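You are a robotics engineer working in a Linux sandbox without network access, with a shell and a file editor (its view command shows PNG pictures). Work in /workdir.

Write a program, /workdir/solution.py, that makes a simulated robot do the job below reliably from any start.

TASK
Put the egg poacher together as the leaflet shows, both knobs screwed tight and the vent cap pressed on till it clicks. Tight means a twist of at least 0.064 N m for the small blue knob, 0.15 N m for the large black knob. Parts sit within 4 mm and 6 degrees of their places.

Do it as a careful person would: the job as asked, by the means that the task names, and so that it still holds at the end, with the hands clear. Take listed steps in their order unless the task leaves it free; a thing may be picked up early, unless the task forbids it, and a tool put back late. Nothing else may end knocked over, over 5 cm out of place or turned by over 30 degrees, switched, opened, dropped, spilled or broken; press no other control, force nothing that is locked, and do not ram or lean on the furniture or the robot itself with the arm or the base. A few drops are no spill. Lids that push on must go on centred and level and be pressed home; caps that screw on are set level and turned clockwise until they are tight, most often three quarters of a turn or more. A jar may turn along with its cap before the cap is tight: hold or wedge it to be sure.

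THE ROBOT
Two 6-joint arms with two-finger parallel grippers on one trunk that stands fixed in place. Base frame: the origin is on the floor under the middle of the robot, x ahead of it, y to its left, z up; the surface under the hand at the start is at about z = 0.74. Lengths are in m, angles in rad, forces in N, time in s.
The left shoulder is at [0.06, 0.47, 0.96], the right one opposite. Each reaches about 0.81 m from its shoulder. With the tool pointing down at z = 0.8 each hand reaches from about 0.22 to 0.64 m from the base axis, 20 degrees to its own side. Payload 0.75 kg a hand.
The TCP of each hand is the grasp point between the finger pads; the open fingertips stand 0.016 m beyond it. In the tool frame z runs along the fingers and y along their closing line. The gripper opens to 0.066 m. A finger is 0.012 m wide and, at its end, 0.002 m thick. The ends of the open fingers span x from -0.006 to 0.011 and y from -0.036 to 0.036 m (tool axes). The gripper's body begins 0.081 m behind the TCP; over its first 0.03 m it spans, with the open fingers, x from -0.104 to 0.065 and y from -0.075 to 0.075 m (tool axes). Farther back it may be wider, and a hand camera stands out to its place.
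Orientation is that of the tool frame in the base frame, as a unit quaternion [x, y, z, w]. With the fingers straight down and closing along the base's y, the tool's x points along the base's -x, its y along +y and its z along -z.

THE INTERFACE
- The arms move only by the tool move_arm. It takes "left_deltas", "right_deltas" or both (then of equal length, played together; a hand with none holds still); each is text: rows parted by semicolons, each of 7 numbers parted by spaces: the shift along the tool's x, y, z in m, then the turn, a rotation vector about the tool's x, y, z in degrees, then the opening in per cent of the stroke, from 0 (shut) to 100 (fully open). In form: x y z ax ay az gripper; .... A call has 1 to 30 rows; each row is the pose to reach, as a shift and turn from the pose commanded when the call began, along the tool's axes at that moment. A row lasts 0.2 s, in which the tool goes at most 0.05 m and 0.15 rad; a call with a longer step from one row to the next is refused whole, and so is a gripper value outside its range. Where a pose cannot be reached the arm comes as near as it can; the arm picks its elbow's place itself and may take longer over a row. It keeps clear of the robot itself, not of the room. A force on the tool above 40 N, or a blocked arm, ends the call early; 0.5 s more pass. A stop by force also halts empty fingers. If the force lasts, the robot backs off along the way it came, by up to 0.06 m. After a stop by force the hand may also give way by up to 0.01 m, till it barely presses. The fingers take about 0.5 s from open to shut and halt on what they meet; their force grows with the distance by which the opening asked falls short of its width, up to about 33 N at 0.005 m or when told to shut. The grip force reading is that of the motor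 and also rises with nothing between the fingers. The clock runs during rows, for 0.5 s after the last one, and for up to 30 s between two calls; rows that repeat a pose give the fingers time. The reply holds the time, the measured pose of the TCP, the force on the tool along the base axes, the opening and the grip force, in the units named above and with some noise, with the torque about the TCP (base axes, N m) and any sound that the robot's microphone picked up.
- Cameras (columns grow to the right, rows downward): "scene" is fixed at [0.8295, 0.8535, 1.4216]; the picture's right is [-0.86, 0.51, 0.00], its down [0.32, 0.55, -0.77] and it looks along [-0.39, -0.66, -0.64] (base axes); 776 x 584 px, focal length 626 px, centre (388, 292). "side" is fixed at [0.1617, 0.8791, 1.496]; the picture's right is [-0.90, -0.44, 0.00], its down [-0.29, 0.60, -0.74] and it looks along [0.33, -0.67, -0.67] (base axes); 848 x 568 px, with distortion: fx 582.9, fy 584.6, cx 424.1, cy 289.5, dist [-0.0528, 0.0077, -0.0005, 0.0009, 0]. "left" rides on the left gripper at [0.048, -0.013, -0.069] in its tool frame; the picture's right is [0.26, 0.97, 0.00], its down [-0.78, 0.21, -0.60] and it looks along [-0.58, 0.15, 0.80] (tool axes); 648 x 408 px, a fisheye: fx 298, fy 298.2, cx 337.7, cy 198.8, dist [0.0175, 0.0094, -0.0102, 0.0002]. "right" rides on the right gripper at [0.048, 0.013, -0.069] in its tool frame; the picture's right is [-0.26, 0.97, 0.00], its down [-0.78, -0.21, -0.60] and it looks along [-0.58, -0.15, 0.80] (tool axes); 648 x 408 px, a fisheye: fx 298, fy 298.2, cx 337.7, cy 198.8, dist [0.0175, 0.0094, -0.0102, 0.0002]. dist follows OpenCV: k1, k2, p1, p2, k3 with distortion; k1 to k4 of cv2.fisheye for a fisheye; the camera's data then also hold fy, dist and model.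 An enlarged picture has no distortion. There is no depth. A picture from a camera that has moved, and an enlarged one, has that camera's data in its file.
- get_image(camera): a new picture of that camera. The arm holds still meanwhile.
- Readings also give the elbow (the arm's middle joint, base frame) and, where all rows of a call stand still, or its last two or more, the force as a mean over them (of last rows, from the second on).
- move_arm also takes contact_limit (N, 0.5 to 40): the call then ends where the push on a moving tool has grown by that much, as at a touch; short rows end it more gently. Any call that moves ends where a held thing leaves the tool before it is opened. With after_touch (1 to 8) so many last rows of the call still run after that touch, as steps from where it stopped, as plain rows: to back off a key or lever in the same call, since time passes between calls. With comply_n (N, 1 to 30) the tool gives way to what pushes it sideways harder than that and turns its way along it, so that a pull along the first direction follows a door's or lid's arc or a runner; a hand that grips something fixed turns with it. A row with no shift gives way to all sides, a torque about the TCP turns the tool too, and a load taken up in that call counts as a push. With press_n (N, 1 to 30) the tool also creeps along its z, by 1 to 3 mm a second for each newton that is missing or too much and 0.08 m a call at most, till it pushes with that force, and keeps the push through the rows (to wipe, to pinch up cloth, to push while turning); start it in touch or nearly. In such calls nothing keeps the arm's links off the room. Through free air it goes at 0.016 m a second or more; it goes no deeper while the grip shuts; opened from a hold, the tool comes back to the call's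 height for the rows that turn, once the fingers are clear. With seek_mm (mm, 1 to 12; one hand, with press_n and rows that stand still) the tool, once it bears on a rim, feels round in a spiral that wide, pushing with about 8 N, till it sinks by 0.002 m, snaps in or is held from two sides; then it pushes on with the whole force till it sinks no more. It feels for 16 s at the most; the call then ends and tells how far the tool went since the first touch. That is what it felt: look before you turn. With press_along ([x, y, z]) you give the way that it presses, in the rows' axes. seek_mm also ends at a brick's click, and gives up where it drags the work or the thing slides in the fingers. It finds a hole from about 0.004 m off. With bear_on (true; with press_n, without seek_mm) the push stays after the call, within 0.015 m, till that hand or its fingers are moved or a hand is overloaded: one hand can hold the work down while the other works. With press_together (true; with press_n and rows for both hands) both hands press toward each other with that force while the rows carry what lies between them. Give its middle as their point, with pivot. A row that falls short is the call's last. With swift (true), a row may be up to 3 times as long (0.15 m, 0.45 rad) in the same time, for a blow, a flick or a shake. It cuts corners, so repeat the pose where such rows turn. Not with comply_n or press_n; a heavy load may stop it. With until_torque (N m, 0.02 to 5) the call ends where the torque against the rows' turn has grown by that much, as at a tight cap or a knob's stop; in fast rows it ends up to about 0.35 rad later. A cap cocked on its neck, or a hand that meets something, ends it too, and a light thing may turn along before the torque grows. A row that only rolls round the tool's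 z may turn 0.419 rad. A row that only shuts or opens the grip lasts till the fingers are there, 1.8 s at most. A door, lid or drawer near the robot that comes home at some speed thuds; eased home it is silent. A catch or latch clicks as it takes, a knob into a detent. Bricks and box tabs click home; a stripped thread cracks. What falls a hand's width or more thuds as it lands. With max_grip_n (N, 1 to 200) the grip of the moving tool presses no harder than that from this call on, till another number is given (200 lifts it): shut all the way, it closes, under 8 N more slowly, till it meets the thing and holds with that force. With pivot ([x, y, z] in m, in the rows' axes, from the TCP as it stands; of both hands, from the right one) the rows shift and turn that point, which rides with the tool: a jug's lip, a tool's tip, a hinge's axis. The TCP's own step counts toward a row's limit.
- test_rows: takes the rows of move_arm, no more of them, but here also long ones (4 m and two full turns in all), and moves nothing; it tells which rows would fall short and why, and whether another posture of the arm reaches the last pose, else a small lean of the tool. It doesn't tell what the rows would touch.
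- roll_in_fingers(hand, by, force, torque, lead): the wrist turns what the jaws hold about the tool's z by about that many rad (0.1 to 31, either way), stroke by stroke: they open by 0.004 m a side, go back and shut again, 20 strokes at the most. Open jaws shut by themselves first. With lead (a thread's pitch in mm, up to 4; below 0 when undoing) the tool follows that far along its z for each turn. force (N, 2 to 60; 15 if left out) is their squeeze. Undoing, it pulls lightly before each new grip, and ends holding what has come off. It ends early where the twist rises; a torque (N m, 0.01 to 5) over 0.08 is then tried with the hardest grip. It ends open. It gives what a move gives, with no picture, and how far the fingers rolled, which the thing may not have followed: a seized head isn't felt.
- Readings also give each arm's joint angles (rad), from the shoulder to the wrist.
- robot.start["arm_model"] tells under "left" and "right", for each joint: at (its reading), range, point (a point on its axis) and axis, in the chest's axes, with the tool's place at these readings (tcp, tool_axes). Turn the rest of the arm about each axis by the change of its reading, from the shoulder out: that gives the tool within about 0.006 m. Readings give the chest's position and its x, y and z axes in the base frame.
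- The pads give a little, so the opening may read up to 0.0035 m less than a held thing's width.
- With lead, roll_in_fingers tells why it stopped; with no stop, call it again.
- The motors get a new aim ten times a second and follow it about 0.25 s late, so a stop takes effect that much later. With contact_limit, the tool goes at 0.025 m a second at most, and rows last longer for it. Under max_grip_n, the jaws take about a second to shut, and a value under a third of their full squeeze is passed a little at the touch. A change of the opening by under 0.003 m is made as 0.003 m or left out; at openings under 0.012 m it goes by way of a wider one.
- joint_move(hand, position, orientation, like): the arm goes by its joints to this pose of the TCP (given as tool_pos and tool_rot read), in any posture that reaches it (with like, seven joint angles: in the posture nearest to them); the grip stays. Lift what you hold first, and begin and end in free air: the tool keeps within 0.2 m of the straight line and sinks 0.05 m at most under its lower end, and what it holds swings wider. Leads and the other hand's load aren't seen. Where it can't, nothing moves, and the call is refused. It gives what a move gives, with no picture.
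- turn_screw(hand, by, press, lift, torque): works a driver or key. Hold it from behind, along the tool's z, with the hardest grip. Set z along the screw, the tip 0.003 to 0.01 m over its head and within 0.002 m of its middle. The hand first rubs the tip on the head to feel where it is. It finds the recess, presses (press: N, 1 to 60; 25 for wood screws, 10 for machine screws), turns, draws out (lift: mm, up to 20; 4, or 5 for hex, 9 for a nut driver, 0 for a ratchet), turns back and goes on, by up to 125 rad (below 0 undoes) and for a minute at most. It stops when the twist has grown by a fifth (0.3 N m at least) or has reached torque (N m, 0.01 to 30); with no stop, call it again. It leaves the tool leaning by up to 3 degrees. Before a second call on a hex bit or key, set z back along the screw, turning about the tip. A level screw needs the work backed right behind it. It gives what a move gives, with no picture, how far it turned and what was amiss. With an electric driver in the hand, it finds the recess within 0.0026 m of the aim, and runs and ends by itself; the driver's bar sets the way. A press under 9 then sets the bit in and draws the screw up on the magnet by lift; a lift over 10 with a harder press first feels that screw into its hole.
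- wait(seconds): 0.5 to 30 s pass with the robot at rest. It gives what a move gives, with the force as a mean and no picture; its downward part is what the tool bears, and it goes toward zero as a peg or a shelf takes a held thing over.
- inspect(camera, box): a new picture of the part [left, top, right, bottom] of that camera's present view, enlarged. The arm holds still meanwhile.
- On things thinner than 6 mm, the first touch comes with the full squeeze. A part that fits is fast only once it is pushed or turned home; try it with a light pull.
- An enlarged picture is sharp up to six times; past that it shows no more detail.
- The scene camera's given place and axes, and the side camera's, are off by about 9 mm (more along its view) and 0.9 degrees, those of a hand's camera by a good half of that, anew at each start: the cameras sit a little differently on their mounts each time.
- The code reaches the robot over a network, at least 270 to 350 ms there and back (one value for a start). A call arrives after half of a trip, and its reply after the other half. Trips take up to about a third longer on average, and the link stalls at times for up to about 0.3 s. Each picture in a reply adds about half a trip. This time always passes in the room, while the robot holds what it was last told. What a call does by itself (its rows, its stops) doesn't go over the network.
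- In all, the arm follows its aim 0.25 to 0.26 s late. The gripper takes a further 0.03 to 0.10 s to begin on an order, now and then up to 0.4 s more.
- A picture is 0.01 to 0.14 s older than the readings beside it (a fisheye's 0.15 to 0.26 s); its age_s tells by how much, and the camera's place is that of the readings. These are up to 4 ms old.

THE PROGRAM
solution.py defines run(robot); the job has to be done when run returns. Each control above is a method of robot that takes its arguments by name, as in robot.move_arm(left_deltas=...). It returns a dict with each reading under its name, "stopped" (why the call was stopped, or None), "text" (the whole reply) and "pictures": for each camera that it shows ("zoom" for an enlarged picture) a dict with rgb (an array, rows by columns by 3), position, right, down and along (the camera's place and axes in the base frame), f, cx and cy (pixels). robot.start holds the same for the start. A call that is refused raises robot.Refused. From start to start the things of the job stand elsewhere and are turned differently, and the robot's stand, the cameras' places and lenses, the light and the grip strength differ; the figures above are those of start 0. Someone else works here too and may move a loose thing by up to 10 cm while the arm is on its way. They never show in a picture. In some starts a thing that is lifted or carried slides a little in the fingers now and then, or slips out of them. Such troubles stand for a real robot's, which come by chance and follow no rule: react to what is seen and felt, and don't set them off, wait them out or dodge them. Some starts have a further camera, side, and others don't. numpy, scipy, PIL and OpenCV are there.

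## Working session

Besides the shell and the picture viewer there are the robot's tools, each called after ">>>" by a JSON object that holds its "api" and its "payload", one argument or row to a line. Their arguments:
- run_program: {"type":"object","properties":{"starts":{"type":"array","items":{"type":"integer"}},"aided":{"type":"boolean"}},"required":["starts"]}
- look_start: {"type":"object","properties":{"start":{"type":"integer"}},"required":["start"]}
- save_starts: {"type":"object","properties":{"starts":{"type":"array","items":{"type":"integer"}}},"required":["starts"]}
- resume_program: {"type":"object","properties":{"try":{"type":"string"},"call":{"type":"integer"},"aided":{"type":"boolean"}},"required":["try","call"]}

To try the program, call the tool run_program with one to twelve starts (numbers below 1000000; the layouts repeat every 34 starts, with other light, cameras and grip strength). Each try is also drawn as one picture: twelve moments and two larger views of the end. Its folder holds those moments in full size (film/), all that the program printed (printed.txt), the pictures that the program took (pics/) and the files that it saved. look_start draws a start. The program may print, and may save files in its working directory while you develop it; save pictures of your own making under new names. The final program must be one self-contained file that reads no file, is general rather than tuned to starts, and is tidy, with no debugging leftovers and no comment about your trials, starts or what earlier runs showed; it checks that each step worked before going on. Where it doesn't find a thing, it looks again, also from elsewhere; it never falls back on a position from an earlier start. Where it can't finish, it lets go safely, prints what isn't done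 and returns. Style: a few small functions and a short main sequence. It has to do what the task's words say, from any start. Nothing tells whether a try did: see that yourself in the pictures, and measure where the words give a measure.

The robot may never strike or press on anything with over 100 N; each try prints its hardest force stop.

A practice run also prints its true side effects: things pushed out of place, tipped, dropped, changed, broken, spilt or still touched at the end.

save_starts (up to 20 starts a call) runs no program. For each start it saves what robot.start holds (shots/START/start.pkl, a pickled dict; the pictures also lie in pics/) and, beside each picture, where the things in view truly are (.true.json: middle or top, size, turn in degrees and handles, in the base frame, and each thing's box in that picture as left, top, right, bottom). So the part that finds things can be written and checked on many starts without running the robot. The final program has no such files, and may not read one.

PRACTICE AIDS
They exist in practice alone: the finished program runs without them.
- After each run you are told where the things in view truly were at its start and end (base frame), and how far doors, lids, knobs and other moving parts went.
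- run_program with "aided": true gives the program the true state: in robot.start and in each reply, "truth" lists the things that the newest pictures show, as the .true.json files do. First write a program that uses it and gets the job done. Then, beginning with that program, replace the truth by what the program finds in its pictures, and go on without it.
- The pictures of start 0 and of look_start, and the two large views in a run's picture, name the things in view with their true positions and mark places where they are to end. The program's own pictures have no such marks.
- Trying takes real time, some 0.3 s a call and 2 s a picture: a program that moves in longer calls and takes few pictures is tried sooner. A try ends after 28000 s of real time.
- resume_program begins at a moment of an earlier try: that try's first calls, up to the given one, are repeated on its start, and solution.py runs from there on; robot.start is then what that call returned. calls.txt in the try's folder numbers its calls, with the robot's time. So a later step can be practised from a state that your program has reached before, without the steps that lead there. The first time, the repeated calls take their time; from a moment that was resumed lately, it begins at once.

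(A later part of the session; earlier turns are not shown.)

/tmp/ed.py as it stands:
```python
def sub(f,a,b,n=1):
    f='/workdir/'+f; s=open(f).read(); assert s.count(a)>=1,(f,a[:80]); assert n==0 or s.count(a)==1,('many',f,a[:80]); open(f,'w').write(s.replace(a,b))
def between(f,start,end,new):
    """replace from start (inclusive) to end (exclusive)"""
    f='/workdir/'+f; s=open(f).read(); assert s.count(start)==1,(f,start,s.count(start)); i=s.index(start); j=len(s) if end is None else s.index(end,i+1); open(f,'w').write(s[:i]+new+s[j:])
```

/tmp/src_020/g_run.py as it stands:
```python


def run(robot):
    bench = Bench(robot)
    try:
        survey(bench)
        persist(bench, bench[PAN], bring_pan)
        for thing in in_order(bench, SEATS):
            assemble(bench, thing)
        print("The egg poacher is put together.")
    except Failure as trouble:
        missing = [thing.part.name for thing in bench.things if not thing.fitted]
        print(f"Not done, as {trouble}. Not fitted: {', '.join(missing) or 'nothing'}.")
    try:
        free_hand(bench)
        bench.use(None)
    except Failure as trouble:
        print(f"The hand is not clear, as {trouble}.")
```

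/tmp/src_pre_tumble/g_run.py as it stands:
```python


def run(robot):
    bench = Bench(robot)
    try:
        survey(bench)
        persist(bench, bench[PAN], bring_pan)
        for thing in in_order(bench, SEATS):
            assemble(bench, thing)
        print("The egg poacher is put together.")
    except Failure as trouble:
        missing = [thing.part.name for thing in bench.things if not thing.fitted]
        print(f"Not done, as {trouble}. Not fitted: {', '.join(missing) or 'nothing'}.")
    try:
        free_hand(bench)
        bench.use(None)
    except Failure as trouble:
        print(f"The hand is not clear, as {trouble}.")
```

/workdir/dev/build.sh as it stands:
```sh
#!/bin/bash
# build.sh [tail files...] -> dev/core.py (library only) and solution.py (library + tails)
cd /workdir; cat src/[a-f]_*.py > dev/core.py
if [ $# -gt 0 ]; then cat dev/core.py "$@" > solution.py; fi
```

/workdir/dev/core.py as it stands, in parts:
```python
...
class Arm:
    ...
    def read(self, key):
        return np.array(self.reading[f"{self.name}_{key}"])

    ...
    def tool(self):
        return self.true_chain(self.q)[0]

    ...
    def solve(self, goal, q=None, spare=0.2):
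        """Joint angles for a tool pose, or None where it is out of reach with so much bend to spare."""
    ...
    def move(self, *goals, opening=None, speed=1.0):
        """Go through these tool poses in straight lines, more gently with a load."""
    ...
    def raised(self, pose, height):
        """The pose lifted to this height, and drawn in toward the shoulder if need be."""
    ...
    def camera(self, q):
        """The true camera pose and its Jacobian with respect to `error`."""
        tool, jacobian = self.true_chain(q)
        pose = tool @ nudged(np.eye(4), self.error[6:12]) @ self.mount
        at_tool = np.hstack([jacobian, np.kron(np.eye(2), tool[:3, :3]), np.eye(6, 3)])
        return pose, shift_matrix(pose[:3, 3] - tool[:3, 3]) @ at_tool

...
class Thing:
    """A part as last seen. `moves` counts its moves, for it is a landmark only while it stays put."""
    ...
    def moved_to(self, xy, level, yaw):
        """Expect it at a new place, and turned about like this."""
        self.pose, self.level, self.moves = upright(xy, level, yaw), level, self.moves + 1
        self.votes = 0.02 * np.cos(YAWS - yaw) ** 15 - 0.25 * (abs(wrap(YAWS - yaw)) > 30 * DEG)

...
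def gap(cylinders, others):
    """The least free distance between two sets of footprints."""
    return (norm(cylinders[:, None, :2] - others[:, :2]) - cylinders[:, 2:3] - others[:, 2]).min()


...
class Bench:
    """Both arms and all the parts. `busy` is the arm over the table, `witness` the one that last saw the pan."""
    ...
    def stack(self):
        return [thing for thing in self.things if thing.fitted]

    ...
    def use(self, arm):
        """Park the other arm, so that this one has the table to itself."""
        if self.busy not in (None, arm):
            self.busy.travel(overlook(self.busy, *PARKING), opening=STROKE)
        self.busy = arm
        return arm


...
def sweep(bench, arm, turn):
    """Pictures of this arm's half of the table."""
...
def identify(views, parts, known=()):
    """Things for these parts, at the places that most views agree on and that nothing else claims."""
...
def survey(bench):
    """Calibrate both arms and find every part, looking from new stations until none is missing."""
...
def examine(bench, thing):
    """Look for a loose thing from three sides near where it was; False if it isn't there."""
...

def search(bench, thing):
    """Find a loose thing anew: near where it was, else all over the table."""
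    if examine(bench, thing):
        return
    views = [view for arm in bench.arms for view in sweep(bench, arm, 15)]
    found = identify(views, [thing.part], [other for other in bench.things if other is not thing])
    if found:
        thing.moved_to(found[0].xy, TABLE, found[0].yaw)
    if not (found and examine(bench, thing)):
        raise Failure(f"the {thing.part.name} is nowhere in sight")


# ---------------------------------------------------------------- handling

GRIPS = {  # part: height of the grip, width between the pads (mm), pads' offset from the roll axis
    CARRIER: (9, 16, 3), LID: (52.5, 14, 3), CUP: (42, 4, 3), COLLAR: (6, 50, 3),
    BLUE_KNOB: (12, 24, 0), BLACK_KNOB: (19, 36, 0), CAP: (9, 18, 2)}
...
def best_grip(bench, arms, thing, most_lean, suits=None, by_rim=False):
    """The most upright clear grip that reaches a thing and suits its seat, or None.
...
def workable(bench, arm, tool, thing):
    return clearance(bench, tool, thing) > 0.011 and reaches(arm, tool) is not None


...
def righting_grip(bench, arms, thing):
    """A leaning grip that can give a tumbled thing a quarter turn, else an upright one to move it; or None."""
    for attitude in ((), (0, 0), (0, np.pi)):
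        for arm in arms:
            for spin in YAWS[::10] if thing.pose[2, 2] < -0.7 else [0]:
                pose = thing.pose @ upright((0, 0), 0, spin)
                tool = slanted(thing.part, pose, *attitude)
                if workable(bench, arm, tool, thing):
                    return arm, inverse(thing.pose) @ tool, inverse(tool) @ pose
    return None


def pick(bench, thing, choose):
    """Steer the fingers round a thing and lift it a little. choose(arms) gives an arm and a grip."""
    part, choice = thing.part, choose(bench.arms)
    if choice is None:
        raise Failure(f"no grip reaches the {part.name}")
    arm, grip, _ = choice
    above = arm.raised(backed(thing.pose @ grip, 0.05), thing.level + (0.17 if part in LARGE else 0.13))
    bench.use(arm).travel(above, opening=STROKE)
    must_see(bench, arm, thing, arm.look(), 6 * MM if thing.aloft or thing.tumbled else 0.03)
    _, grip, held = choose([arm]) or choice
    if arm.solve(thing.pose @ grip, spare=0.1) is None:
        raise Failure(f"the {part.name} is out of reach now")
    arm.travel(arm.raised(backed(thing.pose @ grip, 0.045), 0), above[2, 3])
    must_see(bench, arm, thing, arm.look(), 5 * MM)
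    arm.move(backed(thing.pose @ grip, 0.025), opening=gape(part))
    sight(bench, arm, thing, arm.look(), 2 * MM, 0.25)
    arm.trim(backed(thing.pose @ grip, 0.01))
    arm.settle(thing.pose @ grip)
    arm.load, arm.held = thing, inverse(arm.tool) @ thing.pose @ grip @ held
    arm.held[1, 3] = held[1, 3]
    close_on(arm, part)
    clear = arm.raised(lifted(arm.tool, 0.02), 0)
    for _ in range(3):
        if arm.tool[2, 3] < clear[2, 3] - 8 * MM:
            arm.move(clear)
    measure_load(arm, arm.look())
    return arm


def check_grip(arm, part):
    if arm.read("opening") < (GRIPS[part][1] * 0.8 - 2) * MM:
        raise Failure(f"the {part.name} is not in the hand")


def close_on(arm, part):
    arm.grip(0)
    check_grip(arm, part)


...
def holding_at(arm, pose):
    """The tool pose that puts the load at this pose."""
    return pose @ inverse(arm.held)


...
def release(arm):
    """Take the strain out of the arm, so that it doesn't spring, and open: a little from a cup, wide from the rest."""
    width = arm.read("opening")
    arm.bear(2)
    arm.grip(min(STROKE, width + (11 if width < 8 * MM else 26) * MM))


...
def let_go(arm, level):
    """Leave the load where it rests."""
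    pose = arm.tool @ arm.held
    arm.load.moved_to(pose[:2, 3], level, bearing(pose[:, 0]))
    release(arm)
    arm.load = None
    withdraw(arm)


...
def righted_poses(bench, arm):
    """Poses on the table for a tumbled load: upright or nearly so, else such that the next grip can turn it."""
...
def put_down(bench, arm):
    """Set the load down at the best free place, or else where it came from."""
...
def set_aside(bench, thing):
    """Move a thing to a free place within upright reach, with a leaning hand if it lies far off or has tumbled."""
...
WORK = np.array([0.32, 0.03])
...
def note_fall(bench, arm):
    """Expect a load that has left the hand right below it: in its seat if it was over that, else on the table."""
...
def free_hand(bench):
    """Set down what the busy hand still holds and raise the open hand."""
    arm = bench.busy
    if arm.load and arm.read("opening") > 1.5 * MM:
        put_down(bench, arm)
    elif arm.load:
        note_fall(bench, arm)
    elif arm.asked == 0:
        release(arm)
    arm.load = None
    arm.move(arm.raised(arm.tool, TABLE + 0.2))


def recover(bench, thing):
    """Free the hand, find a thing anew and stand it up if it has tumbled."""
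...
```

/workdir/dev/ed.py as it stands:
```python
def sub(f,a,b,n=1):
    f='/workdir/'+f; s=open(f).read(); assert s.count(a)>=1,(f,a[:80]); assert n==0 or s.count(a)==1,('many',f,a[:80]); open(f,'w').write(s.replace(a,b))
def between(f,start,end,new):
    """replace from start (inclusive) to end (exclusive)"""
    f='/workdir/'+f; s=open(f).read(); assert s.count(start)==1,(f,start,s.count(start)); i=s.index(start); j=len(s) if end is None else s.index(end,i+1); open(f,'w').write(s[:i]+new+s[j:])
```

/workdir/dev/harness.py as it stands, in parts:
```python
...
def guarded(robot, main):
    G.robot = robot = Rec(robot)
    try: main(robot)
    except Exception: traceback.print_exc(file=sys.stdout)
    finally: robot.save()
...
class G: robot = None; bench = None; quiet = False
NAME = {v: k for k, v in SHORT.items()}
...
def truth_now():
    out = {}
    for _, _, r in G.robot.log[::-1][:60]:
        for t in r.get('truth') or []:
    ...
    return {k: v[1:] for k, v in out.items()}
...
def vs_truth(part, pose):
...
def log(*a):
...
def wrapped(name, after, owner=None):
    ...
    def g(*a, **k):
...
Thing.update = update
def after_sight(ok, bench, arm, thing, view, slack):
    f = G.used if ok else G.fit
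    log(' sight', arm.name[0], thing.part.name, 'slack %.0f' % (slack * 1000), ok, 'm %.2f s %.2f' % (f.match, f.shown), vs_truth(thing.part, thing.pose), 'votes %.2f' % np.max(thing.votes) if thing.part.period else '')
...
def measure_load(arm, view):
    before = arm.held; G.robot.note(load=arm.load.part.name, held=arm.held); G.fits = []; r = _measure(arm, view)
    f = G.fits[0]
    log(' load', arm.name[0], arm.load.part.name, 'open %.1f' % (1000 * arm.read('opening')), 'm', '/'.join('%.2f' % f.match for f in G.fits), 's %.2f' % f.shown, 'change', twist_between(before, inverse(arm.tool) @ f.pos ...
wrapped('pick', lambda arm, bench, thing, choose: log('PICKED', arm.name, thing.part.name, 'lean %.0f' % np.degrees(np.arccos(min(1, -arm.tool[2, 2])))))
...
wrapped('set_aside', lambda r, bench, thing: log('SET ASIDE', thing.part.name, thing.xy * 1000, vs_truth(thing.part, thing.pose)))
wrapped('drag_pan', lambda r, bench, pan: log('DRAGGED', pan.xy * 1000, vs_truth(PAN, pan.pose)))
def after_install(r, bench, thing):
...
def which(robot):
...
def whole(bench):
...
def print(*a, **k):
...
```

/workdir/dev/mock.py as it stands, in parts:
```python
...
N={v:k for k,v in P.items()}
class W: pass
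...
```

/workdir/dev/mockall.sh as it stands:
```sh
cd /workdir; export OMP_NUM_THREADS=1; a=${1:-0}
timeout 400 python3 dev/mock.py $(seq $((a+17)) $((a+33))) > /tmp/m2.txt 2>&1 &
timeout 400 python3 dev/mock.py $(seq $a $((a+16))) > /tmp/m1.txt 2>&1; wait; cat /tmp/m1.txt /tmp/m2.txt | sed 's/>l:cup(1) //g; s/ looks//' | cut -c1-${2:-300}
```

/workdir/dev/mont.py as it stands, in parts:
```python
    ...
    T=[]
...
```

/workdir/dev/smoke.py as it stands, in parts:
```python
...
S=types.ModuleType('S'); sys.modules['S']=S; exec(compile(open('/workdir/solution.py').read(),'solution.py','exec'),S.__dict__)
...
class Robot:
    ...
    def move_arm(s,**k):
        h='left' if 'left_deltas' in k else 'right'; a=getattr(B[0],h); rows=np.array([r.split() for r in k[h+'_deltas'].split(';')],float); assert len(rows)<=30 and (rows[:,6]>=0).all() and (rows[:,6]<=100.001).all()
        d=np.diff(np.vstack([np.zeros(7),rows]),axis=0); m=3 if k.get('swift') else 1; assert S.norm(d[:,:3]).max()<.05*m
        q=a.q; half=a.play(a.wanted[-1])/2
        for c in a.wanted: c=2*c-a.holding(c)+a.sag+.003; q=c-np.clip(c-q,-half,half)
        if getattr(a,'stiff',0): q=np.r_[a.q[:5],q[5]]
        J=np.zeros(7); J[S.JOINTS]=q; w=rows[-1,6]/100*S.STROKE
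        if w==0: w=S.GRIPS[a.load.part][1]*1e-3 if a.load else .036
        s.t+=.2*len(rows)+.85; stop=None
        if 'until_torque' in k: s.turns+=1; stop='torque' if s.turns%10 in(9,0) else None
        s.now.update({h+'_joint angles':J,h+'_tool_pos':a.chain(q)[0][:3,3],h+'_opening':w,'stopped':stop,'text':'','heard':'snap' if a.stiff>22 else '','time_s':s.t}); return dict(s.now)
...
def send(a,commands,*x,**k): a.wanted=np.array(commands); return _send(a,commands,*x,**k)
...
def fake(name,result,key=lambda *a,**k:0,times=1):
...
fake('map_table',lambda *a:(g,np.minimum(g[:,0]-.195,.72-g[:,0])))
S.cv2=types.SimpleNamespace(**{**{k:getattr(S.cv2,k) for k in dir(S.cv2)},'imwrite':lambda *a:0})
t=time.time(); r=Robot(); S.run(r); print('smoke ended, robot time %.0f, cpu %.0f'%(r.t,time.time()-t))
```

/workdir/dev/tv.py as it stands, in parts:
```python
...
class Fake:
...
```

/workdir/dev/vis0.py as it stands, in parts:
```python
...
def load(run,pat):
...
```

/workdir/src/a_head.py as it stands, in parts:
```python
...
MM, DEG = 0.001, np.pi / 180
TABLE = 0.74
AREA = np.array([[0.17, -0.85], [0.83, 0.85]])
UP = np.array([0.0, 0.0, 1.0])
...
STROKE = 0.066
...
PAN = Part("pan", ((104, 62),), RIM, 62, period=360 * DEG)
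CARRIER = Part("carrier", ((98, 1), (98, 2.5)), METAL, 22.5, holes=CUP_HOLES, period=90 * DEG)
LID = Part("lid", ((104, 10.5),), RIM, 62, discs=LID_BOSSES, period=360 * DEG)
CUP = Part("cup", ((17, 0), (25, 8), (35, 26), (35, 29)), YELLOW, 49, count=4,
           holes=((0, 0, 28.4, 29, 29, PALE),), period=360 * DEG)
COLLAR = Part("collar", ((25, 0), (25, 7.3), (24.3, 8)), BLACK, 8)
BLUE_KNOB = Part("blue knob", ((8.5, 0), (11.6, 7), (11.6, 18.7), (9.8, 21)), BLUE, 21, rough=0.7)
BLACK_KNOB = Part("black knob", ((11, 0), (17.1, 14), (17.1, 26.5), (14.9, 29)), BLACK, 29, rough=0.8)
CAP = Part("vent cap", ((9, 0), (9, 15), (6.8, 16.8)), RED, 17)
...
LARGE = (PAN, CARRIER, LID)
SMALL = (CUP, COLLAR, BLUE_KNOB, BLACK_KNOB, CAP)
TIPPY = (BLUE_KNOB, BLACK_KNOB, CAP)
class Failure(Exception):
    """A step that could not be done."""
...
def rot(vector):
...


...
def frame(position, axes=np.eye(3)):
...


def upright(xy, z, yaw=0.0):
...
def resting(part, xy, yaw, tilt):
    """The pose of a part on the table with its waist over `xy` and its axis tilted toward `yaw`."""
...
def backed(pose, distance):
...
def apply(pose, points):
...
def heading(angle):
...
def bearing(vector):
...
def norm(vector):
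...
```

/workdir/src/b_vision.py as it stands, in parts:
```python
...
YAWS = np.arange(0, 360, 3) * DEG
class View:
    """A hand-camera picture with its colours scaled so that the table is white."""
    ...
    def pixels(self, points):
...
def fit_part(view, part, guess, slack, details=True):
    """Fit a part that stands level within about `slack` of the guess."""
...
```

View /tmp/o.png

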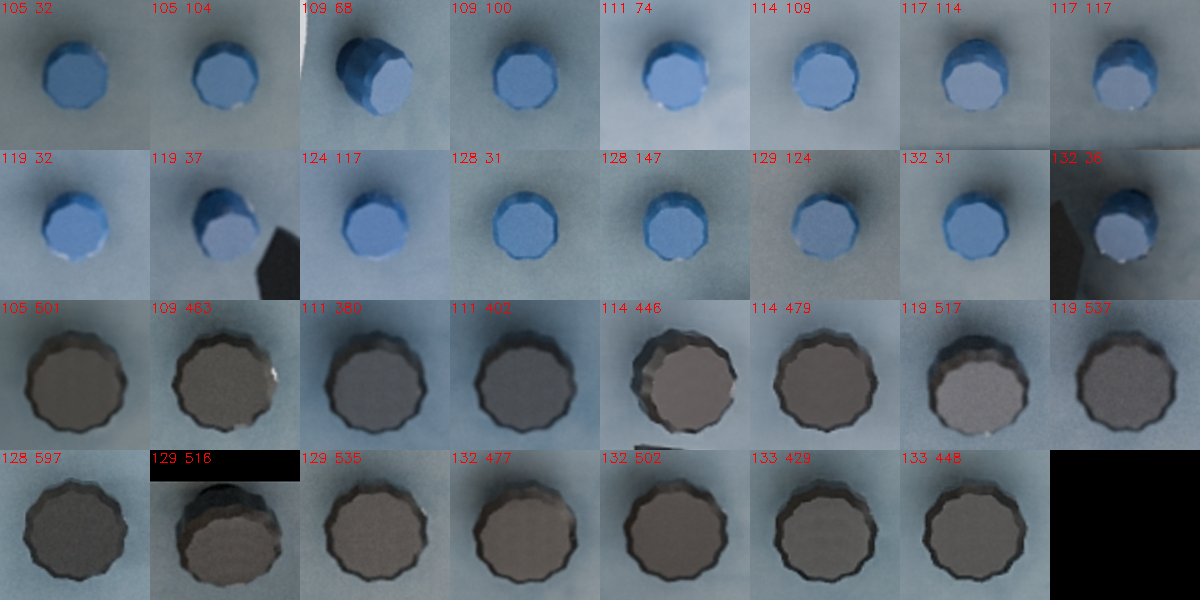

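```bash
cd /workdir; export OMP_NUM_THREADS=1; cat > /tmp/t8.py <<'EOF'
import sys; sys.path.insert(0,'/workdir/dev')
from tv import *
import collections
b=Bench(Fake(1)); g=np.stack(np.meshgrid(*(np.arange(*s,.01) for s in AREA.T),indexing='ij'),-1).reshape(-1,2)
b.places,b.room=g,np.minimum(g[:,0]-.195,.72-g[:,0]); rng=np.random.default_rng(int(sys.argv[1])); C=collections.Counter()
for k in range(40):
    part=TIPPY[k%3]; pan=Thing(PAN,upright(WORK,TABLE,rng.uniform(-1.5,1.5)),fitted=True); lid=Thing(LID,upright(WORK,TABLE+.056),TABLE+.056,fitted=True)
    while True:
        xy=rng.uniform([.23,-.5],[.68,.5])
        if gap(np.array([[*xy,.02,0]]),pan.footprint)>.01: break
    tilt=np.pi if k%4==0 else np.pi/2; t=Thing(part,resting(part,xy,rng.uniform(0,6.28),tilt)); b.things=[pan,lid,t]; s=''; t0=time.time()
    for n in range(5):
        ch=righting_grip(b,b.arms,t)
        if not ch: s+=' NOGRIP'; break
        arm,grip,held=ch; tool=t.pose@grip; arm.load,arm.held=t,held
        pose=next((p for p in righted_poses(b,arm) if workable(b,arm,holding_at(arm,p),t)),None); arm.load=None
        if pose is None: s+=' NOPLACE'; break
        tl=np.degrees(np.arccos(pose[2,2])); tool2=holding_at(arm,pose); q1,q2=arm.solve(tool),arm.solve(tool2)
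        s+=' | %s lean %.0f -> tilt %.0f lean %.0f moved %.0f q4 %.1f>%.1f q5 %.1f>%.1f q6 %.1f>%.1f'%(arm.name[0],np.degrees(np.arccos(-tool[2,2])),tl,np.degrees(np.arccos(min(1,-tool2[2,2]))),1000*norm(pose[:2,3]-t.xy),q1[3],q2[3],q1[4],q2[4],q1[5],q2[5])
        if tl<20: break
        t.pose=resting(part,apply(pose,part.waist*UP)[:2],bearing(pose[:,1])-np.pi/2,np.pi if tl>150 else np.pi/2)
    print(part.name[:5],xy*1000,'%.0f'%np.degrees(tilt),s,'%.1fs'%(time.time()-t0))
print(b.left.limits)
EOF
python3 /tmp/t8.py 0 | cut -c1-250
```

```text
blue  [ 351.4 -459. ] 180  | r lean 38 -> tilt 96 lean 46 moved 42 q4 -0.0>0.8 q5 1.3>1.1 q6 -0.0>-2.6 | r lean 38 -> tilt 6 lean 46 moved 2 q4 -0.8>0.8 q5 0.9>1.1 q6 -0.6>-2.6 6.1s
black [640.7 106.6] 90  NOGRIP 0.0s
vent  [650.8 315.9] 90  NOGRIP 0.0s
blue  [245.1 229.7] 90  NOGRIP 0.0s
black [ 473.7 -200.3] 180  | r lean 38 -> tilt 90 lean 52 moved 18 q4 -1.0>0.9 q5 0.8>1.3 q6 -1.1>-2.3 | r lean 38 -> tilt 6 lean 46 moved 4 q4 -0.7>0.8 q5 1.3>1.3 q6 -0.9>-2.2 0.6s
vent  [285.9 170.6] 90  NOGRIP 0.0s
blue  [402.7 497.2] 90  | l lean 38 -> tilt 6 lean 46 moved 0 q4 -0.1>-0.8 q5 1.5>1.1 q6 -0.1>2.6 0.0s
black [ 405.  -364.9] 90  | r lean 0 -> tilt 90 lean 0 moved 20 q4 0.0>0.0 q5 0.6>0.7 q6 2.0>0.4 | r lean 38 -> tilt 6 lean 46 moved 2 q4 0.2>0.7 q5 1.5>1.2 q6 0.2>-2.6 0.5s
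vent  [630.3 434. ] 180  | l lean 38 -> tilt 96 lean 46 moved 43 q4 0.9>-0.9 q5 0.7>1.1 q6 1.4>2.1 | l lean 38 -> tilt 6 lean 46 moved 4 q4 0.6>-0.9 q5 1.6>1.1 q6 1.0>2.1 3.7s
blue  [ 382.1 -108.4] 90  | r lean 38 -> tilt 6 lean 46 moved 21 q4 0.7>0.7 q5 1.2>1.3 q6 0.9>-2.3 0.0s
black [ 510.4 -416. ] 90  | r lean 38 -> tilt 6 lean 46 moved 4 q4 0.5>0.8 q5 1.4>1.2 q6 0.7>-2.4 0.0s
vent  [337.7 376.5] 90  | l lean 38 -> tilt 6 lean 46 moved 46 q4 0.3>-0.8 q5 1.2>1.1 q6 0.3>2.6 0.0s
blue  [ 588.3 -269.4] 180  | r lean 38 -> tilt 96 lean 46 moved 25 q4 0.7>-0.8 q5 1.4>1.5 q6 1.2>2.1 | r lean 38 -> tilt 6 lean 46 moved 7 q4 0.7>0.9 q5 1.3>1.1 q6 1.1>-2.1 5.6s
black [ 319.3 -409.2] 90  | r lean 0 -> tilt 90 lean 0 moved 30 q4 -0.0>0.0 q5 0.5>0.6 q6 -0.3>2.6 | r lean 38 -> tilt 6 lean 46 moved 19 q4 -0.3>1.0 q5 1.4>1.0 q6 -0.3>-2.6 0.6s
vent  [ 532.4 -300.5] 90  | r lean 0 -> tilt 90 lean 0 moved 11 q4 0.0>-0.0 q5 1.0>1.0 q6 0.7>-1.3 | r lean 38 -> tilt 6 lean 46 moved 3 q4 -0.6>0.9 q5 1.4>1.1 q6 -0.9>-2.2 0.6s
blue  [647.2 -59.6] 90  NOGRIP 0.0s
black [421.4 120.2] 180  | l lean 38 -> tilt 90 lean 52 moved 69 q4 0.8>-0.9 q5 1.1>1.3 q6 1.0>2.3 | l lean 38 -> tilt 6 lean 46 moved 6 q4 0.6>0.7 q5 1.3>1.6 q6 0.9>-2.3 0.7s
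vent  [437.  257.7] 90  | l lean 0 -> tilt 90 lean 0 moved 12 q4 -0.0>0.0 q5 0.8>0.8 q6 -2.6>0.5 | l lean 38 -> tilt 6 lean 46 moved 8 q4 0.2>0.4 q5 1.7>1.8 q6 0.3>-2.7 0.5s
blue  [583.6 -85.3] 90  | r lean 38 -> tilt 6 lean 46 moved 109 q4 0.7>0.8 q5 0.9>1.3 q6 1.7>-2.1 0.1s
black [ 649.4 -385.1] 90  | r lean 38 -> tilt 6 lean 46 moved 53 q4 0.7>-0.8 q5 1.2>1.3 q6 1.4>2.0 0.1s
vent  [ 665.6 -485.3] 180  | r lean 38 -> tilt 96 lean 46 moved 76 q4 0.7>0.7 q5 1.2>1.5 q6 1.4>-2.2 | r lean 38 -> tilt 6 lean 46 moved 3 q4 -0.7>0.9 q5 1.2>1.1 q6 -1.1>-2.1 5.7s
blue  [ 660.7 -351.2] 90  NOGRIP 0.0s
black [600.1 -20. ] 90  NOGRIP 0.0s
vent  [ 645.6 -233.9] 90  | r lean 38 -> tilt 6 lean 46 moved 91 q4 -0.5>0.9 q5 0.2>1.2 q6 -2.6>-2.1 0.0s
blue  [ 649.  -459.5] 180  | r lean 38 -> tilt 96 lean 46 moved 58 q4 0.9>0.7 q5 0.8>1.5 q6 1.5>-2.1 | r lean 38 -> tilt 6 lean 46 moved 2 q4 -0.7>1.0 q5 1.2>1.1 q6 -1.1>-2.1 5.6s
black [242.8 219.2] 90  | l lean 38 -> tilt 6 lean 46 moved 33 q4 0.5>0.8 q5 1.2>1.1 q6 0.4>-2.6 0.0s
vent  [460.7 429.1] 90  | l lean 38 -> tilt 6 lean 46 moved 5 q4 0.2>-1.0 q5 1.6>1.0 q6 0.3>2.5 0.0s
blue  [ 260.  -155.7] 90  | r lean 0 -> tilt 90 lean 0 moved 15 q4 -0.0>0.0 q5 0.7>0.7 q6 -1.7>1.0 | r lean 38 -> tilt 6 lean 46 moved 4 q4 0.4>0.9 q5 1.3>1.1 q6 0.5>-2.6 0.6s
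black [ 483.  -241.1] 180  | r lean 38 -> tilt 90 lean 52 moved 18 q4 -0.5>0.8 q5 1.6>1.4 q6 -0.7>-2.3 | r lean 38 -> tilt 6 lean 46 moved 4 q4 -0.7>0.8 q5 1.2>1.3 q6 -0.9>-2.3 0.6s
vent  [ 331.6 -375.4] 90  | r lean 38 -> tilt 6 lean 46 moved 47 q4 -0.7>1.0 q5 0.9>1.0 q6 -0.5>-2.7 0.0s
blue  [479.3 309.7] 90  | l lean 0 -> tilt 90 lean 0 moved 16 q4 -0.0>0.0 q5 0.8>0.9 q6 -2.4>0.8 | l lean 38 -> tilt 6 lean 46 moved 6 q4 0.4>-0.8 q5 1.7>1.3 q6 0.5>2.4 0.5s
black [415.8 318.1] 90  | l lean 0 -> tilt 90 lean 0 moved 20 q4 -0.0>0.0 q5 0.7>0.7 q6 -1.9>0.4 | l lean 38 -> tilt 6 lean 46 moved 2 q4 0.2>-0.8 q5 1.6>1.2 q6 0.2>2.5 0.5s
vent  [497.3 348.3] 180  | l lean 38 -> tilt 96 lean 46 moved 5 q4 0.5>-0.8 q5 1.4>1.2 q6 0.7>2.3 | l lean 38 -> tilt 6 lean 46 moved 4 q4 0.7>-0.8 q5 1.2>1.2 q6 0.9>2.3 3.3s
blue  [ 639.5 -456.9] 90  | r lean 0 -> tilt 90 lean 0 moved 28 q4 0.0>-0.0 q5 1.3>1.1 q6 1.1>-1.6 | r lean 38 -> tilt 6 lean 46 moved 2 q4 -0.7>0.9 q5 1.3>1.1 q6 -1.1>-2.0 0.6s
black [ 603.4 -490. ] 90  | r lean 0 -> tilt 90 lean 0 moved 16 q4 -0.0>-0.0 q5 1.1>1.1 q6 -2.3>-1.7 | r lean 38 -> tilt 6 lean 46 moved 13 q4 -0.7>0.9 q5 1.2>1.2 q6 -1.2>-2.1 0.6s
vent  [ 523.7 -226.2] 90  | r lean 0 -> tilt 90 lean 0 moved 11 q4 0.0>-0.0 q5 1.0>1.1 q6 2.3>-1.6 | r lean 38 -> tilt 6 lean 46 moved 6 q4 -0.7>1.0 q5 1.3>1.0 q6 -1.1>-2.1 0.6s
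blue  [287.1 364.8] 180  | l lean 38 -> tilt 96 lean 46 moved 114 q4 0.4>-0.9 q5 1.1>1.0 q6 0.3>2.6 | l lean 38 -> tilt 6 lean 46 moved 4 q4 0.7>-0.9 q5 1.0>1.0 q6 0.6>2.6 4.9s
black [669.4 275.7] 90  | l lean 38 -> tilt 6 lean 46 moved 103 q4 0.7>-1.0 q5 0.9>1.0 q6 1.7>2.0 0.0s
vent  [618.4 381.3] 90  | l lean 0 -> tilt 90 lean 0 moved 30 q4 0.0>-0.0 q5 1.2>1.1 q6 0.2>-1.7 | l lean 38 -> tilt 6 lean 46 moved 4 q4 0.6>-0.8 q5 1.5>1.3 q6 1.1>2.1 0.6s
blue  [ 677.7 -184.1] 90  NOGRIP 0.0s
[[-3.1  3.1]
 [-1.8  1.2]
 [ 0.   3.1]
 [-3.1  3.1]
 [-1.8  2.2]
 [-3.1  3.1]]
```

```bash
cd /workdir; cat dev/mock.py
```

```text
"""Kinematic dry run of the planning on all layouts: python3 dev/mock.py [starts]"""
import sys,time,traceback; sys.path.insert(0,'/workdir/dev')
import core; from tv import *; import plot
N={v:k for k,v in P.items()}
class W: pass
def setup(i,jitter=0):
    b=Bench(Fake(i%34)); rng=np.random.default_rng(i); W.rows=0; W.calls=0; W.looks=0; W.log=[]; W.b=b; W.minclear=(1,'')
    b.things=[Thing(P[n],upright(c,TABLE,y)) for n,c,y in layout(i) if n in P]
    for part in LARGE+SMALL:
        if not any(t.part is part for t in b.things): b.things.append(Thing(part,upright((.3,-.6+.06*SMALL.index(part)),TABLE)))
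    for k in range(jitter):
        t=b.things[rng.integers(len(b.things))]
        for _ in range(50):
            old=t.pose; t.pose=upright(t.xy+heading(rng.uniform(0,7))[:2]*rng.uniform(.03,.1),TABLE,t.yaw)
            if gap(t.footprint,b.footprints(t))>.005 and t.xy[0]-t.part.radius>.2 and t.xy[0]+t.part.radius<(.72 if t.xy[1]>-.1 else .8) and min(norm(t.xy-a.shoulder[:2]) for a in b.arms)<max(.68,min(norm(old[:2,3]-a.shoulder[:2]) for a in b.arms)): break
            t.pose=old
    g=np.stack(np.meshgrid(*(np.arange(*s,.01) for s in AREA.T),indexing='ij'),-1).reshape(-1,2); ys=np.vstack([t.footprint for t in b.things])
    b.places=g; b.room=np.minimum.reduce([g[:,0]-.195,.72-g[:,0]+.08*(g[:,1]<-.15),(ys[:,1]+ys[:,2]).max()+.03-g[:,1],g[:,1]-(ys[:,1]-ys[:,2]).min()+.05])
    for a in b.arms: a.reading={'stopped':None,'text':'',a.name+'_opening':STROKE}; a.q=a.command=a.solve(overlook(a,*PARKING)); a.turned=0
    return b
def send(self,commands,opening=None,**o):
    assert len(commands)<=30; W.rows+=len(commands); W.calls+=1; self.asked=self.asked if opening is None else opening
    P_=[self.chain(c)[0] for c in [self.command]+list(commands)]
    for a,b in zip(P_,P_[1:]):
        t=twist_between(a,b); assert norm(t[:3])<.15 and norm(t[3:])<.45,t
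        if self.load and self.load.part not in TWISTS and (norm(t[:3])>.048 or norm(t[3:])>.145): W.log.append('SWIFT%.3f/%.2f'%(norm(t[:3]),norm(t[3:])))
    for c in commands:
        T=self.chain(c)[0]
        if self.load and (o.get('swift') or 0): W.log.append('SWIFT')
        if self.load and self.asked==0 and self.load.part is not PAN:
            pose=T@self.held
            for t in W.b.things:
                if t is not self.load and not t.fitted:
                    for x,y,r,top in t.footprint:
                        d=max(norm(pose[:2,3]-[x,y])-r-self.load.part.radius,pose[2,3]-top)
                        if d<W.minclear[0]: W.minclear=(d,f'{self.load.part.name} vs {t.part.name}')
    self.q=self.command=commands[-1].copy(); self.sag=np.zeros(6)
    self.reading={'stopped':None,'text':'click',self.name+'_opening':max(self.asked,GRIPS[self.load.part][1]*MM if self.load else 0)}
    if self.asked==0 and not self.load and W.b.things[-1].part is VENT: self.heard='snap'
    if 'until_torque' in o:
        self.turned+=1
        if self.turned%10 in(9,0): self.reading['stopped']='torque'
Arm.holding=lambda s,q:q; Arm.play=lambda s,q:np.zeros(6); Arm.send=send; Arm.bear=lambda s,n:s.send([s.command]*2); Thing.vote=lambda *a:None; core.close_on=lambda a,p:a.grip(0)
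class V:
    def hide_part(s,*a): pass
def look(s): W.looks+=1; return V()
Arm.look=look; core.sight=lambda *a:True; core.measure_load=lambda a,v:v
_pd=core.put_down
def pd(b,a):
    t=a.load; o=t.xy; lean=np.degrees(np.arccos(-a.tool[2,2])); _pd(b,a); W.log.append('%s:%s(%d)%dcm'%(a.name[0],'rim' if t.part is CUP and a.held[2,3]<.045 else N[t.part],lean,100*norm(t.xy-o)))
core.put_down=pd
_of=core.offer
def of(b,a):
    l0=np.degrees(np.arccos(min(1,-a.tool[2,2]))); s=_of(b,a); lean=np.degrees(np.arccos(min(1,-a.tool[2,2])))
    if max(l0,lean)>4 or (a.name=='right')!=(a.load.part in(LID,COLLAR,BLACK_KNOB,CAP)): W.log.append('>%s:%s(%d/%d)'%(a.name[0],N[a.load.part],l0,lean))
    return s
core.offer=of
def pr(*a):
    tb=traceback.extract_tb(sys.exc_info()[2]); W.log.append('['+a[0][17:]+' @'+'>'.join(f.name for f in tb[1:])+']')
core.print=pr
if __name__=='__main__':
    ims=[]
    for i in map(int,sys.argv[1:]) if sys.argv[1:] else range(34):
        b=setup(i,0 if i<34 else 3); t0=time.time(); im=plot.base(str(i))
        for t in b.things: plot.draw(im,N[t.part],t.xy,t.yaw,1)
        try:
            persist(b,b[PAN],bring_pan)
            for t in b.things: plot.draw(im,N[t.part],t.xy,t.yaw)
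            W.log.append('|')
            for t in in_order(b,SEATS): assemble(b,t)
        except Failure as e: W.log.append('FAIL '+str(e))
        except Exception as e: pr(' '*17+repr(e)[:80])
        print(i,' '.join(W.log),'| %ds %d looks cpu %.0f clear %.0f %s'%(W.rows*.2+W.calls*.85,W.looks,time.time()-t0,W.minclear[0]*1000,W.minclear[1]),flush=True); ims.append(im)
    cv2.imwrite('/tmp/lay.png',plot.grid(ims,5))
```

```bash
cd /workdir; export OMP_NUM_THREADS=1; cat > /tmp/e7.py <<'EOF'
import sys; sys.path.insert(0,'/workdir/dev')
from ed import *
A,B,C,D,E,F=['src/%s.py'%n for n in ('a_head','b_vision','c_arm','d_bench','e_handling','f_task')]
sub(E,'''    for attitude in ((), (0, 0), (0, np.pi)):
        for arm in arms:
''','''    for attitude in [()] + [(lean * DEG, roll) for lean in (0, 15, -15, 30, -30) for roll in (0, np.pi)]:
        for arm in arms:
''')
sub(E,'else an upright one to move it; or None."""','else any that can move it; or None."""')
sub('dev/mock.py','core.sight=lambda *a:True;','''
def _sight(b,a,t,v,slack,least=0):
    if not t.fitted and slack>.004:
        v=View.__new__(View); v.lens=a.robot.start['pictures'][a.name]; v.camera=a.camera(a.q)[0]
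        u=v.pixels(apply(t.pose,t.part.radius*heading(YAWS)+t.part.waist*UP)); s=((u[:,1]>4)&(u[:,1]<404)&(u[:,0]>4)&(u[:,0]<644)).mean()
        if s<(.9 if t.part in SMALL else .55): W.log.append('EDGE:%s%.2f/%d'%(N[t.part],s,slack*1000))
    return True
core.sight=_sight;''')
EOF
python3 /tmp/e7.py; bash dev/build.sh; bash dev/mockall.sh 0 230
```

```text
0 | >l:cup(8/0) EDGE:cap0.41/30 r:cap(36)10cm | 833s 89 cpu 14 clear 26 carrier vs cup
1 l:blue(0)4cm | >l:cup(8/1) l:rim(12)13cm | 853s 94 cpu 15 clear 31 collar vs vent cap
2 l:blue(0)15cm l:carrier(0)3cm | >l:cup(28/12) r:cap(32)14cm | 886s 99 cpu 14 clear 37 carrier vs cup
3 l:blue(0)11cm | >l:cup(20/10) >r:cap(12/12) | 826s 89 cpu 15 clear 30 carrier vs cup
4 l:blue(0)15cm l:carrier(0)4cm | >l:cup(8/6) >l:cup(16/2) | 859s 94 cpu 17 clear 46 carrier vs blue knob
5 l:carrier(0)6cm | l:rim(12)13cm >l:cup(28/19) >r:cap(20/19) | 858s 94 cpu 13 clear 22 carrier vs cup
6 l:blue(0)20cm | >l:cup(8/5) | 836s 89 cpu 14 clear 45 blue knob vs carrier
7 l:carrier(0)3cm | EDGE:cup0.88/30 EDGE:cup0.88/5 EDGE:cup0.88/30 EDGE:cup0.88/5 >l:cup(32/11) | 835s 89 cpu 14 clear 23 carrier vs blue knob
8 l:blue(0)22cm | l:rim(12)7cm >l:cup(20/9) | 863s 94 cpu 13 clear 49 carrier vs blue knob
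9 | >l:cup(8/0) EDGE:cup0.88/30 >l:cup(32/13) r:black(4)7cm | 827s 89 cpu 12 clear 35 carrier vs cup
10 | l:blue(12)8cm r:rim(16)16cm >r:cup(0/0) >r:lid(16/16) | 846s 95 cpu 12 clear 48 carrier vs cup
11 | >l:cup(20/11) >l:cup(28/12) | 805s 84 cpu 12 clear 15 carrier vs cup
12 | >r:blue(0/0) >l:cup(20/10) >r:cap(8/7) | 822s 86 cpu 15 clear 40 collar vs black knob
13 | >r:blue(0/0) >l:cup(24/12) EDGE:collar0.58/30 r:collar(32)15cm >r:cap(12/12) | 854s 91 cpu 17 clear 26 cup vs cup
14 l:carrier(0)9cm | l:blue(8)7cm >l:cup(8/1) | 855s 94 cpu 14 clear 24 carrier vs cup
15 r:collar(0)5cm l:carrier(0)6cm | l:blue(20)10cm >l:cup(16/5) >r:collar(4/4) | 900s 99 cpu 16 clear 19 carrier vs pan
16 l:blue(0)8cm | EDGE:cup0.68/30 l:rim(40)22cm r:cap(28)13cm | 883s 99 cpu 16 clear 23 carrier vs cup
17 | l:blue(4)2cm >l:cup(20/3) >l:cup(28/13) r:black(20)11cm | 852s 94 cpu 14 clear 23 carrier vs blue knob
18 l:blue(0)10cm | >l:cup(16/8) | 846s 89 cpu 16 clear 25 carrier vs cup
19 l:blue(0)13cm | l:rim(11)6cm | 855s 94 cpu 15 clear 26 collar vs black knob
20 | l:rim(32)18cm | 827s 89 cpu 14 clear 51 black knob vs vent cap
21 l:cup(0)8cm l:carrier(16)12cm | l:rim(24)18cm >r:cup(32/16) r:black(28)13cm | 918s 105 cpu 19 clear 20 carrier vs blue knob
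22 | l:rim(36)20cm | 821s 89 cpu 13 clear 29 carrier vs cup
23 l:cup(0)25cm l:cup(0)7cm l:carrier(16)8cm | >l:carrier(4/3) >r:blue(0/0) >l:cup(16/15) r:black(20)11cm | 938s 106 cpu 17 clear 19 carrier vs cup
24 | EDGE:cup0.86/30 EDGE:cup0.88/5 l:rim(12)9cm EDGE:cup0.88/30 EDGE:cup0.88/5 >l:cup(24/12) | 831s 89 cpu 13 clear 29 carrier vs blue knob
25 l:blue(0)14cm l:carrier(0)3cm | EDGE:cup0.78/30 >l:cup(24/22) >l:cup(8/3) | 849s 94 cpu 13 clear 42 cup vs cup
26 r:blue(0)3cm l:cup(0)11cm l:carrier(0)4cm | >r:blue(0/0) EDGE:cup0.88/30 l:rim(12)13cm EDGE:cup0.62/30 l:rim(40)22cm >r:cap(12/11) | 964s 111 cpu 16 clear 12 carrier vs cup
27 l:cup(0)18cm l:carrier(0)4cm | >r:blue(0/0) l:cup(32)21cm r:black(36)12cm >r:cap(12/12) | 935s 106 cpu 16 clear 36 carrier vs cup
28 l:blue(0)22cm | | 839s 89 cpu 14 clear 49 carrier vs blue knob
29 l:carrier(0)6cm | >r:blue(0/0) l:rim(12)10cm >l:cup(8/1) l:cup(28)18cm | 901s 101 cpu 19 clear 48 carrier vs blue knob
30 r:blue(0)7cm l:carrier(0)7cm | >r:blue(0/0) >l:cup(8/2) l:rim(36)21cm r:black(4)5cm >r:cap(20/19) | 927s 106 cpu 20 clear 46 blue knob vs collar
31 l:blue(0)9cm | >l:cup(20/3) EDGE:cup0.84/30 l:rim(36)21cm r:black(4)5cm | 879s 99 cpu 18 clear 40 carrier vs cup
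32 r:lid(0)11cm | >l:cup(8/2) >r:collar(4/2) | 847s 89 cpu 13 clear 33 carrier vs blue knob
33 | >l:cup(20/10) | 800s 84 cpu 11 clear 32 carrier vs cup
```

```bash
cd /workdir; export OMP_NUM_THREADS=1; cat > /tmp/e8.py <<'EOF'
import sys; sys.path.insert(0,'/workdir/dev')
from ed import *
A,B,C,D,E,F=['src/%s.py'%n for n in ('a_head','b_vision','c_arm','d_bench','e_handling','f_task')]
sub(E,'''    above = arm.raised(backed(thing.pose @ grip, 0.05), thing.level + (0.17 if part in LARGE else 0.13))
''','''    for back in (0.1, 0.075, 0.05):
        above = arm.raised(backed(thing.pose @ grip, back), thing.level + (0.17 if part in LARGE else 0.13))
        if arm.solve(above) is not None:
            break
''')
EOF
python3 /tmp/e8.py; bash dev/build.sh; bash dev/mockall.sh 0 230 | grep "EDGE\|\[\|FAIL\|SWIFT"; bash dev/mockall.sh 34 330 | grep "EDGE\|\[\|FAIL\|SWIFT"; python3 /tmp/t8.py 0 | grep NO | cut -c1-250
```

```text
7 l:carrier(0)3cm | EDGE:cup0.88/30 EDGE:cup0.88/5 EDGE:cup0.88/30 EDGE:cup0.88/5 >l:cup(32/11) | 835s 89 cpu 15 clear 23 carrier vs blue knob
16 l:blue(0)8cm | EDGE:cup0.88/30 l:rim(40)22cm r:cap(28)13cm | 883s 99 cpu 13 clear 23 carrier vs cup
24 | EDGE:cup0.88/30 EDGE:cup0.88/5 l:rim(12)9cm EDGE:cup0.88/30 EDGE:cup0.88/5 >l:cup(24/12) | 832s 89 cpu 15 clear 29 carrier vs blue knob
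26 r:blue(0)3cm l:cup(0)11cm l:carrier(0)4cm | >r:blue(0/0) l:rim(12)13cm EDGE:cup0.78/30 l:rim(40)22cm >r:cap(12/11) | 965s 111 cpu 18 clear 12 carrier vs cup
41 l:carrier(0)8cm | EDGE:cup0.88/30 EDGE:cup0.88/5 EDGE:cup0.88/30 EDGE:cup0.88/5 >l:cup(32/11) | 837s 89 cpu 13 clear 23 carrier vs blue knob
50 | EDGE:cup0.88/30 l:rim(40)22cm r:cap(28)13cm | 850s 94 cpu 11 clear 7 carrier vs blue knob
58 | EDGE:cup0.88/30 EDGE:cup0.88/5 >l:cup(12/4) | 802s 84 cpu 11 clear 27 carrier vs cup
60 r:blue(0)3cm l:cup(0)11cm | >l:carrier(4/3) >r:blue(0/0) l:rim(12)13cm EDGE:cup0.78/30 l:rim(40)22cm | 937s 106 cpu 14 clear 8 carrier vs cup
black [640.7 106.6] 90  NOGRIP 0.0s
blue  [245.1 229.7] 90  NOGRIP 0.0s
vent  [285.9 170.6] 90  NOGRIP 0.0s
blue  [647.2 -59.6] 90  NOGRIP 0.0s
black [600.1 -20. ] 90  NOGRIP 0.0s
blue  [ 677.7 -184.1] 90  NOGRIP 0.0s
```

```bash
cd /workdir; export OMP_NUM_THREADS=1; cat > /tmp/e9.py <<'EOF'
import sys; sys.path.insert(0,'/workdir/dev')
from ed import *
A,B,C,D,E,F=['src/%s.py'%n for n in ('a_head','b_vision','c_arm','d_bench','e_handling','f_task')]
between(D,'def search(',None,'''def search(bench, thing):
    """Find a loose thing anew: near where it was, and all over the table if it isn't there or may have fallen."""
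    if not thing.aloft and examine(bench, thing):
        return
    views = [view for arm in bench.arms for view in sweep(bench, arm, 15)]
    found = identify(views, [thing.part], [other for other in bench.things if other is not thing])
    for place in [(guess.xy, guess.level, guess.yaw) for guess in (*found, thing)]:
        thing.moved_to(*place)
        if examine(bench, thing):
            return
    raise Failure(f"the {thing.part.name} is nowhere in sight")


''')
between(E,'def check_grip(','def close_on(','''def holds(arm, part):
    return arm.read("opening") > (GRIPS[part][1] * 0.8 - 2) * MM


def check_grip(arm, part):
    if not holds(arm, part):
        raise Failure(f"the {part.name} is not in the hand")


''')
between(F,'    if arm.load and arm.read("opening") > 1.5','    arm.load = None\n    arm.move(arm.raised(arm.tool, TABLE + 0.2))','''    if arm.load and holds(arm, arm.load.part):
        put_down(bench, arm)
    if arm.load:
        note_fall(bench, arm)
    if arm.asked == 0:
        release(arm)
''')
H='dev/harness.py'
sub(H,'def after_sight(ok, bench, arm, thing, view, slack):','def after_sight(ok, bench, arm, thing, view, slack, least=0):')
sub(H,'    f = G.fits[0]\n','    if not G.fits: G.fits = [fit_part(view, LID, arm.tool @ arm.held, MM)]\n    f = G.fits[0]\n')
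sub(H,"wrapped('drag_pan'","""wrapped('see_posture', lambda r, bench, thing, views: log('POSTURE', thing.part.name, r, 'tilt %.0f head %.0f' % (np.degrees(np.arccos(thing.pose[2, 2].clip(-1, 1))), np.degrees(bearing(thing.pose[:, 2]))), 'middle', apply(thing.pose, thing.part.height * MM / 2 * UP) * 1000, 'TRUE', [(np.array(t['centre']) * 1000, t['tilt']) for t in truth_now().get(NAME[thing.part], [])]))
wrapped('note_fall', lambda r, bench, arm: log('FELL', arm.load.part.name, arm.load.pose[:3, 3] * 1000, vs_truth(arm.load.part, arm.load.pose)))
wrapped('drag_pan'""")
EOF
python3 /tmp/e9.py; cat > dev/x10.py <<'EOF'
_run = run
def flip(thing):
    part = thing.part; h = part.height
    object.__setattr__(part, 'rings', tuple((r, h - z) for r, z in part.rings[::-1]))
    g = GRIPS[part]; GRIPS[part] = (h - g[0], *g[1:])
    thing.pose = thing.pose @ frame([0, 0, h * MM], rot([0, np.pi, 0]))
def true_tilt(thing): return truth_now()[NAME[thing.part]][0]['tilt']
def drop(arm):
    arm.send([arm.command] * 3, min(STROKE, float(arm.read('opening')) + 0.014)); arm.grip(0); log('DROPPED on purpose')
def turn_wrong_way(bench, thing):
    flip(thing)
    try: set_aside(bench, thing)
    finally:
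        try: free_hand(bench)
        finally: flip(thing); thing.moved_to(thing.xy, TABLE, 0)
    search(bench, thing)
def tumble_test(robot):
    bench = Bench(robot); survey(bench)
    for part in (CAP, BLUE_KNOB, BLACK_KNOB):
        thing = bench[part]
        def dropping():
            arm = pick(bench, thing, lambda arms: best_grip(bench, arms, thing, 32))
            arm.move(arm.raised(arm.tool, TABLE + 0.16)); drop(arm); free_hand(bench); search(bench, thing)
        for step in (dropping, lambda: turn_wrong_way(bench, thing), lambda: true_tilt(thing) < 150 and turn_wrong_way(bench, thing), lambda: recover(bench, thing)):
            try: log('TROUBLE? step on', part.name, 'true tilt', true_tilt(thing) if NAME[part] in truth_now() else '?'); step()
            except Failure as e:
                print('test:', e)
                try: free_hand(bench); search(bench, thing)
                except Failure as e: print('test2:', e)
        log('DONE', part.name, vs_truth(part, thing.pose))
    bench.use(None)
DROPS = {4: [CARRIER, CUP, LID], 11: [COLLAR, BLACK_KNOB], 14: [CAP]}
_offer = offer
def offer(bench, arm):
    seat = _offer(bench, arm)
    if arm.load.part in G.drops:
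        G.drops.remove(arm.load.part); drop(arm); raise Failure('it was dropped on purpose')
    return seat
def main(robot):
    i = which(robot); G.drops = DROPS.get(i, [])
    if i in (6, 19, 33): return tumble_test(robot)
    _run(robot)
    log('END', 't %.0f' % G.bench.left.reading['time_s'], whole(G.bench))
def run(robot): guarded(robot, main)
EOF
bash dev/build.sh src/g_run.py dev/harness.py dev/x10.py; timeout 500 python3 dev/smoke.py 1 2>&1 | tail -5; cat dev/layouts.py | head -20
```

```text
The egg poacher is put together.
smoke ended, robot time 911, cpu 17
import json,glob,numpy as np
SHORT={'poacher pan':'pan','cup carrier':'carrier','yellow poaching cup':'cup','glass poacher lid':'lid','black heat collar':'collar','small blue knob':'blue','large black knob':'black','red vent cap':'cap','egg poacher leaflet':'leaflet'}
def conv(things):
    out=[]
    for t in things:
        n=SHORT.get(t['name'],t['name']); c=np.array(t['centre'][:2]); y=np.radians(t['yaw'])
        if n=='pan': c=c-0.0705*np.array([np.cos(y),np.sin(y)])
        out.append((n,c,y))
    return out
def layout(i):
    seen={}
    for f in glob.glob(f'/workdir/shots/{i%34}/pics/*.true.json'):
        for t in json.load(open(f))['things']: seen[(t['name'],tuple(t['centre']))]=t
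    return conv(seen.values())
```

```bash
cd /workdir; export OMP_NUM_THREADS=1; python3 - <<'EOF'
import sys; sys.path.insert(0,'/workdir/dev')
from ed import *
sub('dev/smoke.py',"S.cv2=types","""fake('candidates',lambda v,part,box,h:[box.mean(0)]); fake('filling',lambda *a:1); R=np.random.default_rng(0); fake('end_vote',lambda v,part,pose:R.uniform(-1,1)+(3 if pose[2,2]>.9 and R.random()<.2 else 0))
if len(sys.argv)>2: S.which=lambda r:int(sys.argv[2])
S.cv2=types""")
sub('dev/smoke.py',"if w==0: w=S.GRIPS[a.load.part][1]*1e-3 if a.load else .036","if w==0: w=0 if len(rows)==1 and getattr(s,'dropped',0) else S.GRIPS[a.load.part][1]*1e-3 if a.load else .036\n        s.dropped=len(rows)==3 and rows[0,6]>0 and not rows[:,:6].any()")
EOF
(timeout 550 python3 dev/smoke.py 1 6 2>&1 | tail -22 | cut -c1-200) ; timeout 550 python3 dev/smoke.py 23 4 2>&1 | tail -12;  timeout 550 python3 dev/smoke.py 1 11 2>&1 | tail -12
```

```text
[29] TROUBLE? step on vent cap true tilt 0
[52] TROUBLE? step on vent cap true tilt 0
[79] TROUBLE? step on vent cap true tilt 0
[106] TROUBLE? step on vent cap true tilt 0
[220] DONE vent cap err [-10.3  19.5   0.5]
[220] TROUBLE? step on blue knob true tilt 0
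[244] TROUBLE? step on blue knob true tilt 0
[271] TROUBLE? step on blue knob true tilt 0
[298] TROUBLE? step on blue knob true tilt 0
[305] DONE blue knob err [-1.6 12.7  0.5]
[305] TROUBLE? step on black knob true tilt 0
[329] TROUBLE? step on black knob true tilt 0
[360] TROUBLE? step on black knob true tilt 0
[391] TROUBLE? step on black knob true tilt 0
[425] DONE black knob err [ -3.3 -19.    0.5]
smoke ended, robot time 646, cpu 50
Trying again, as it was dropped on purpose.
Trying again, as it was dropped on purpose.
Trying again, as it was dropped on purpose.
The egg poacher is put together.
smoke ended, robot time 1231, cpu 25
Trying again, as it was dropped on purpose.
Trying again, as it was dropped on purpose.
The egg poacher is put together.
smoke ended, robot time 1114, cpu 21
```

```bash
cd /workdir; cp -r src /tmp/src_021
```

```text
(no output)
```

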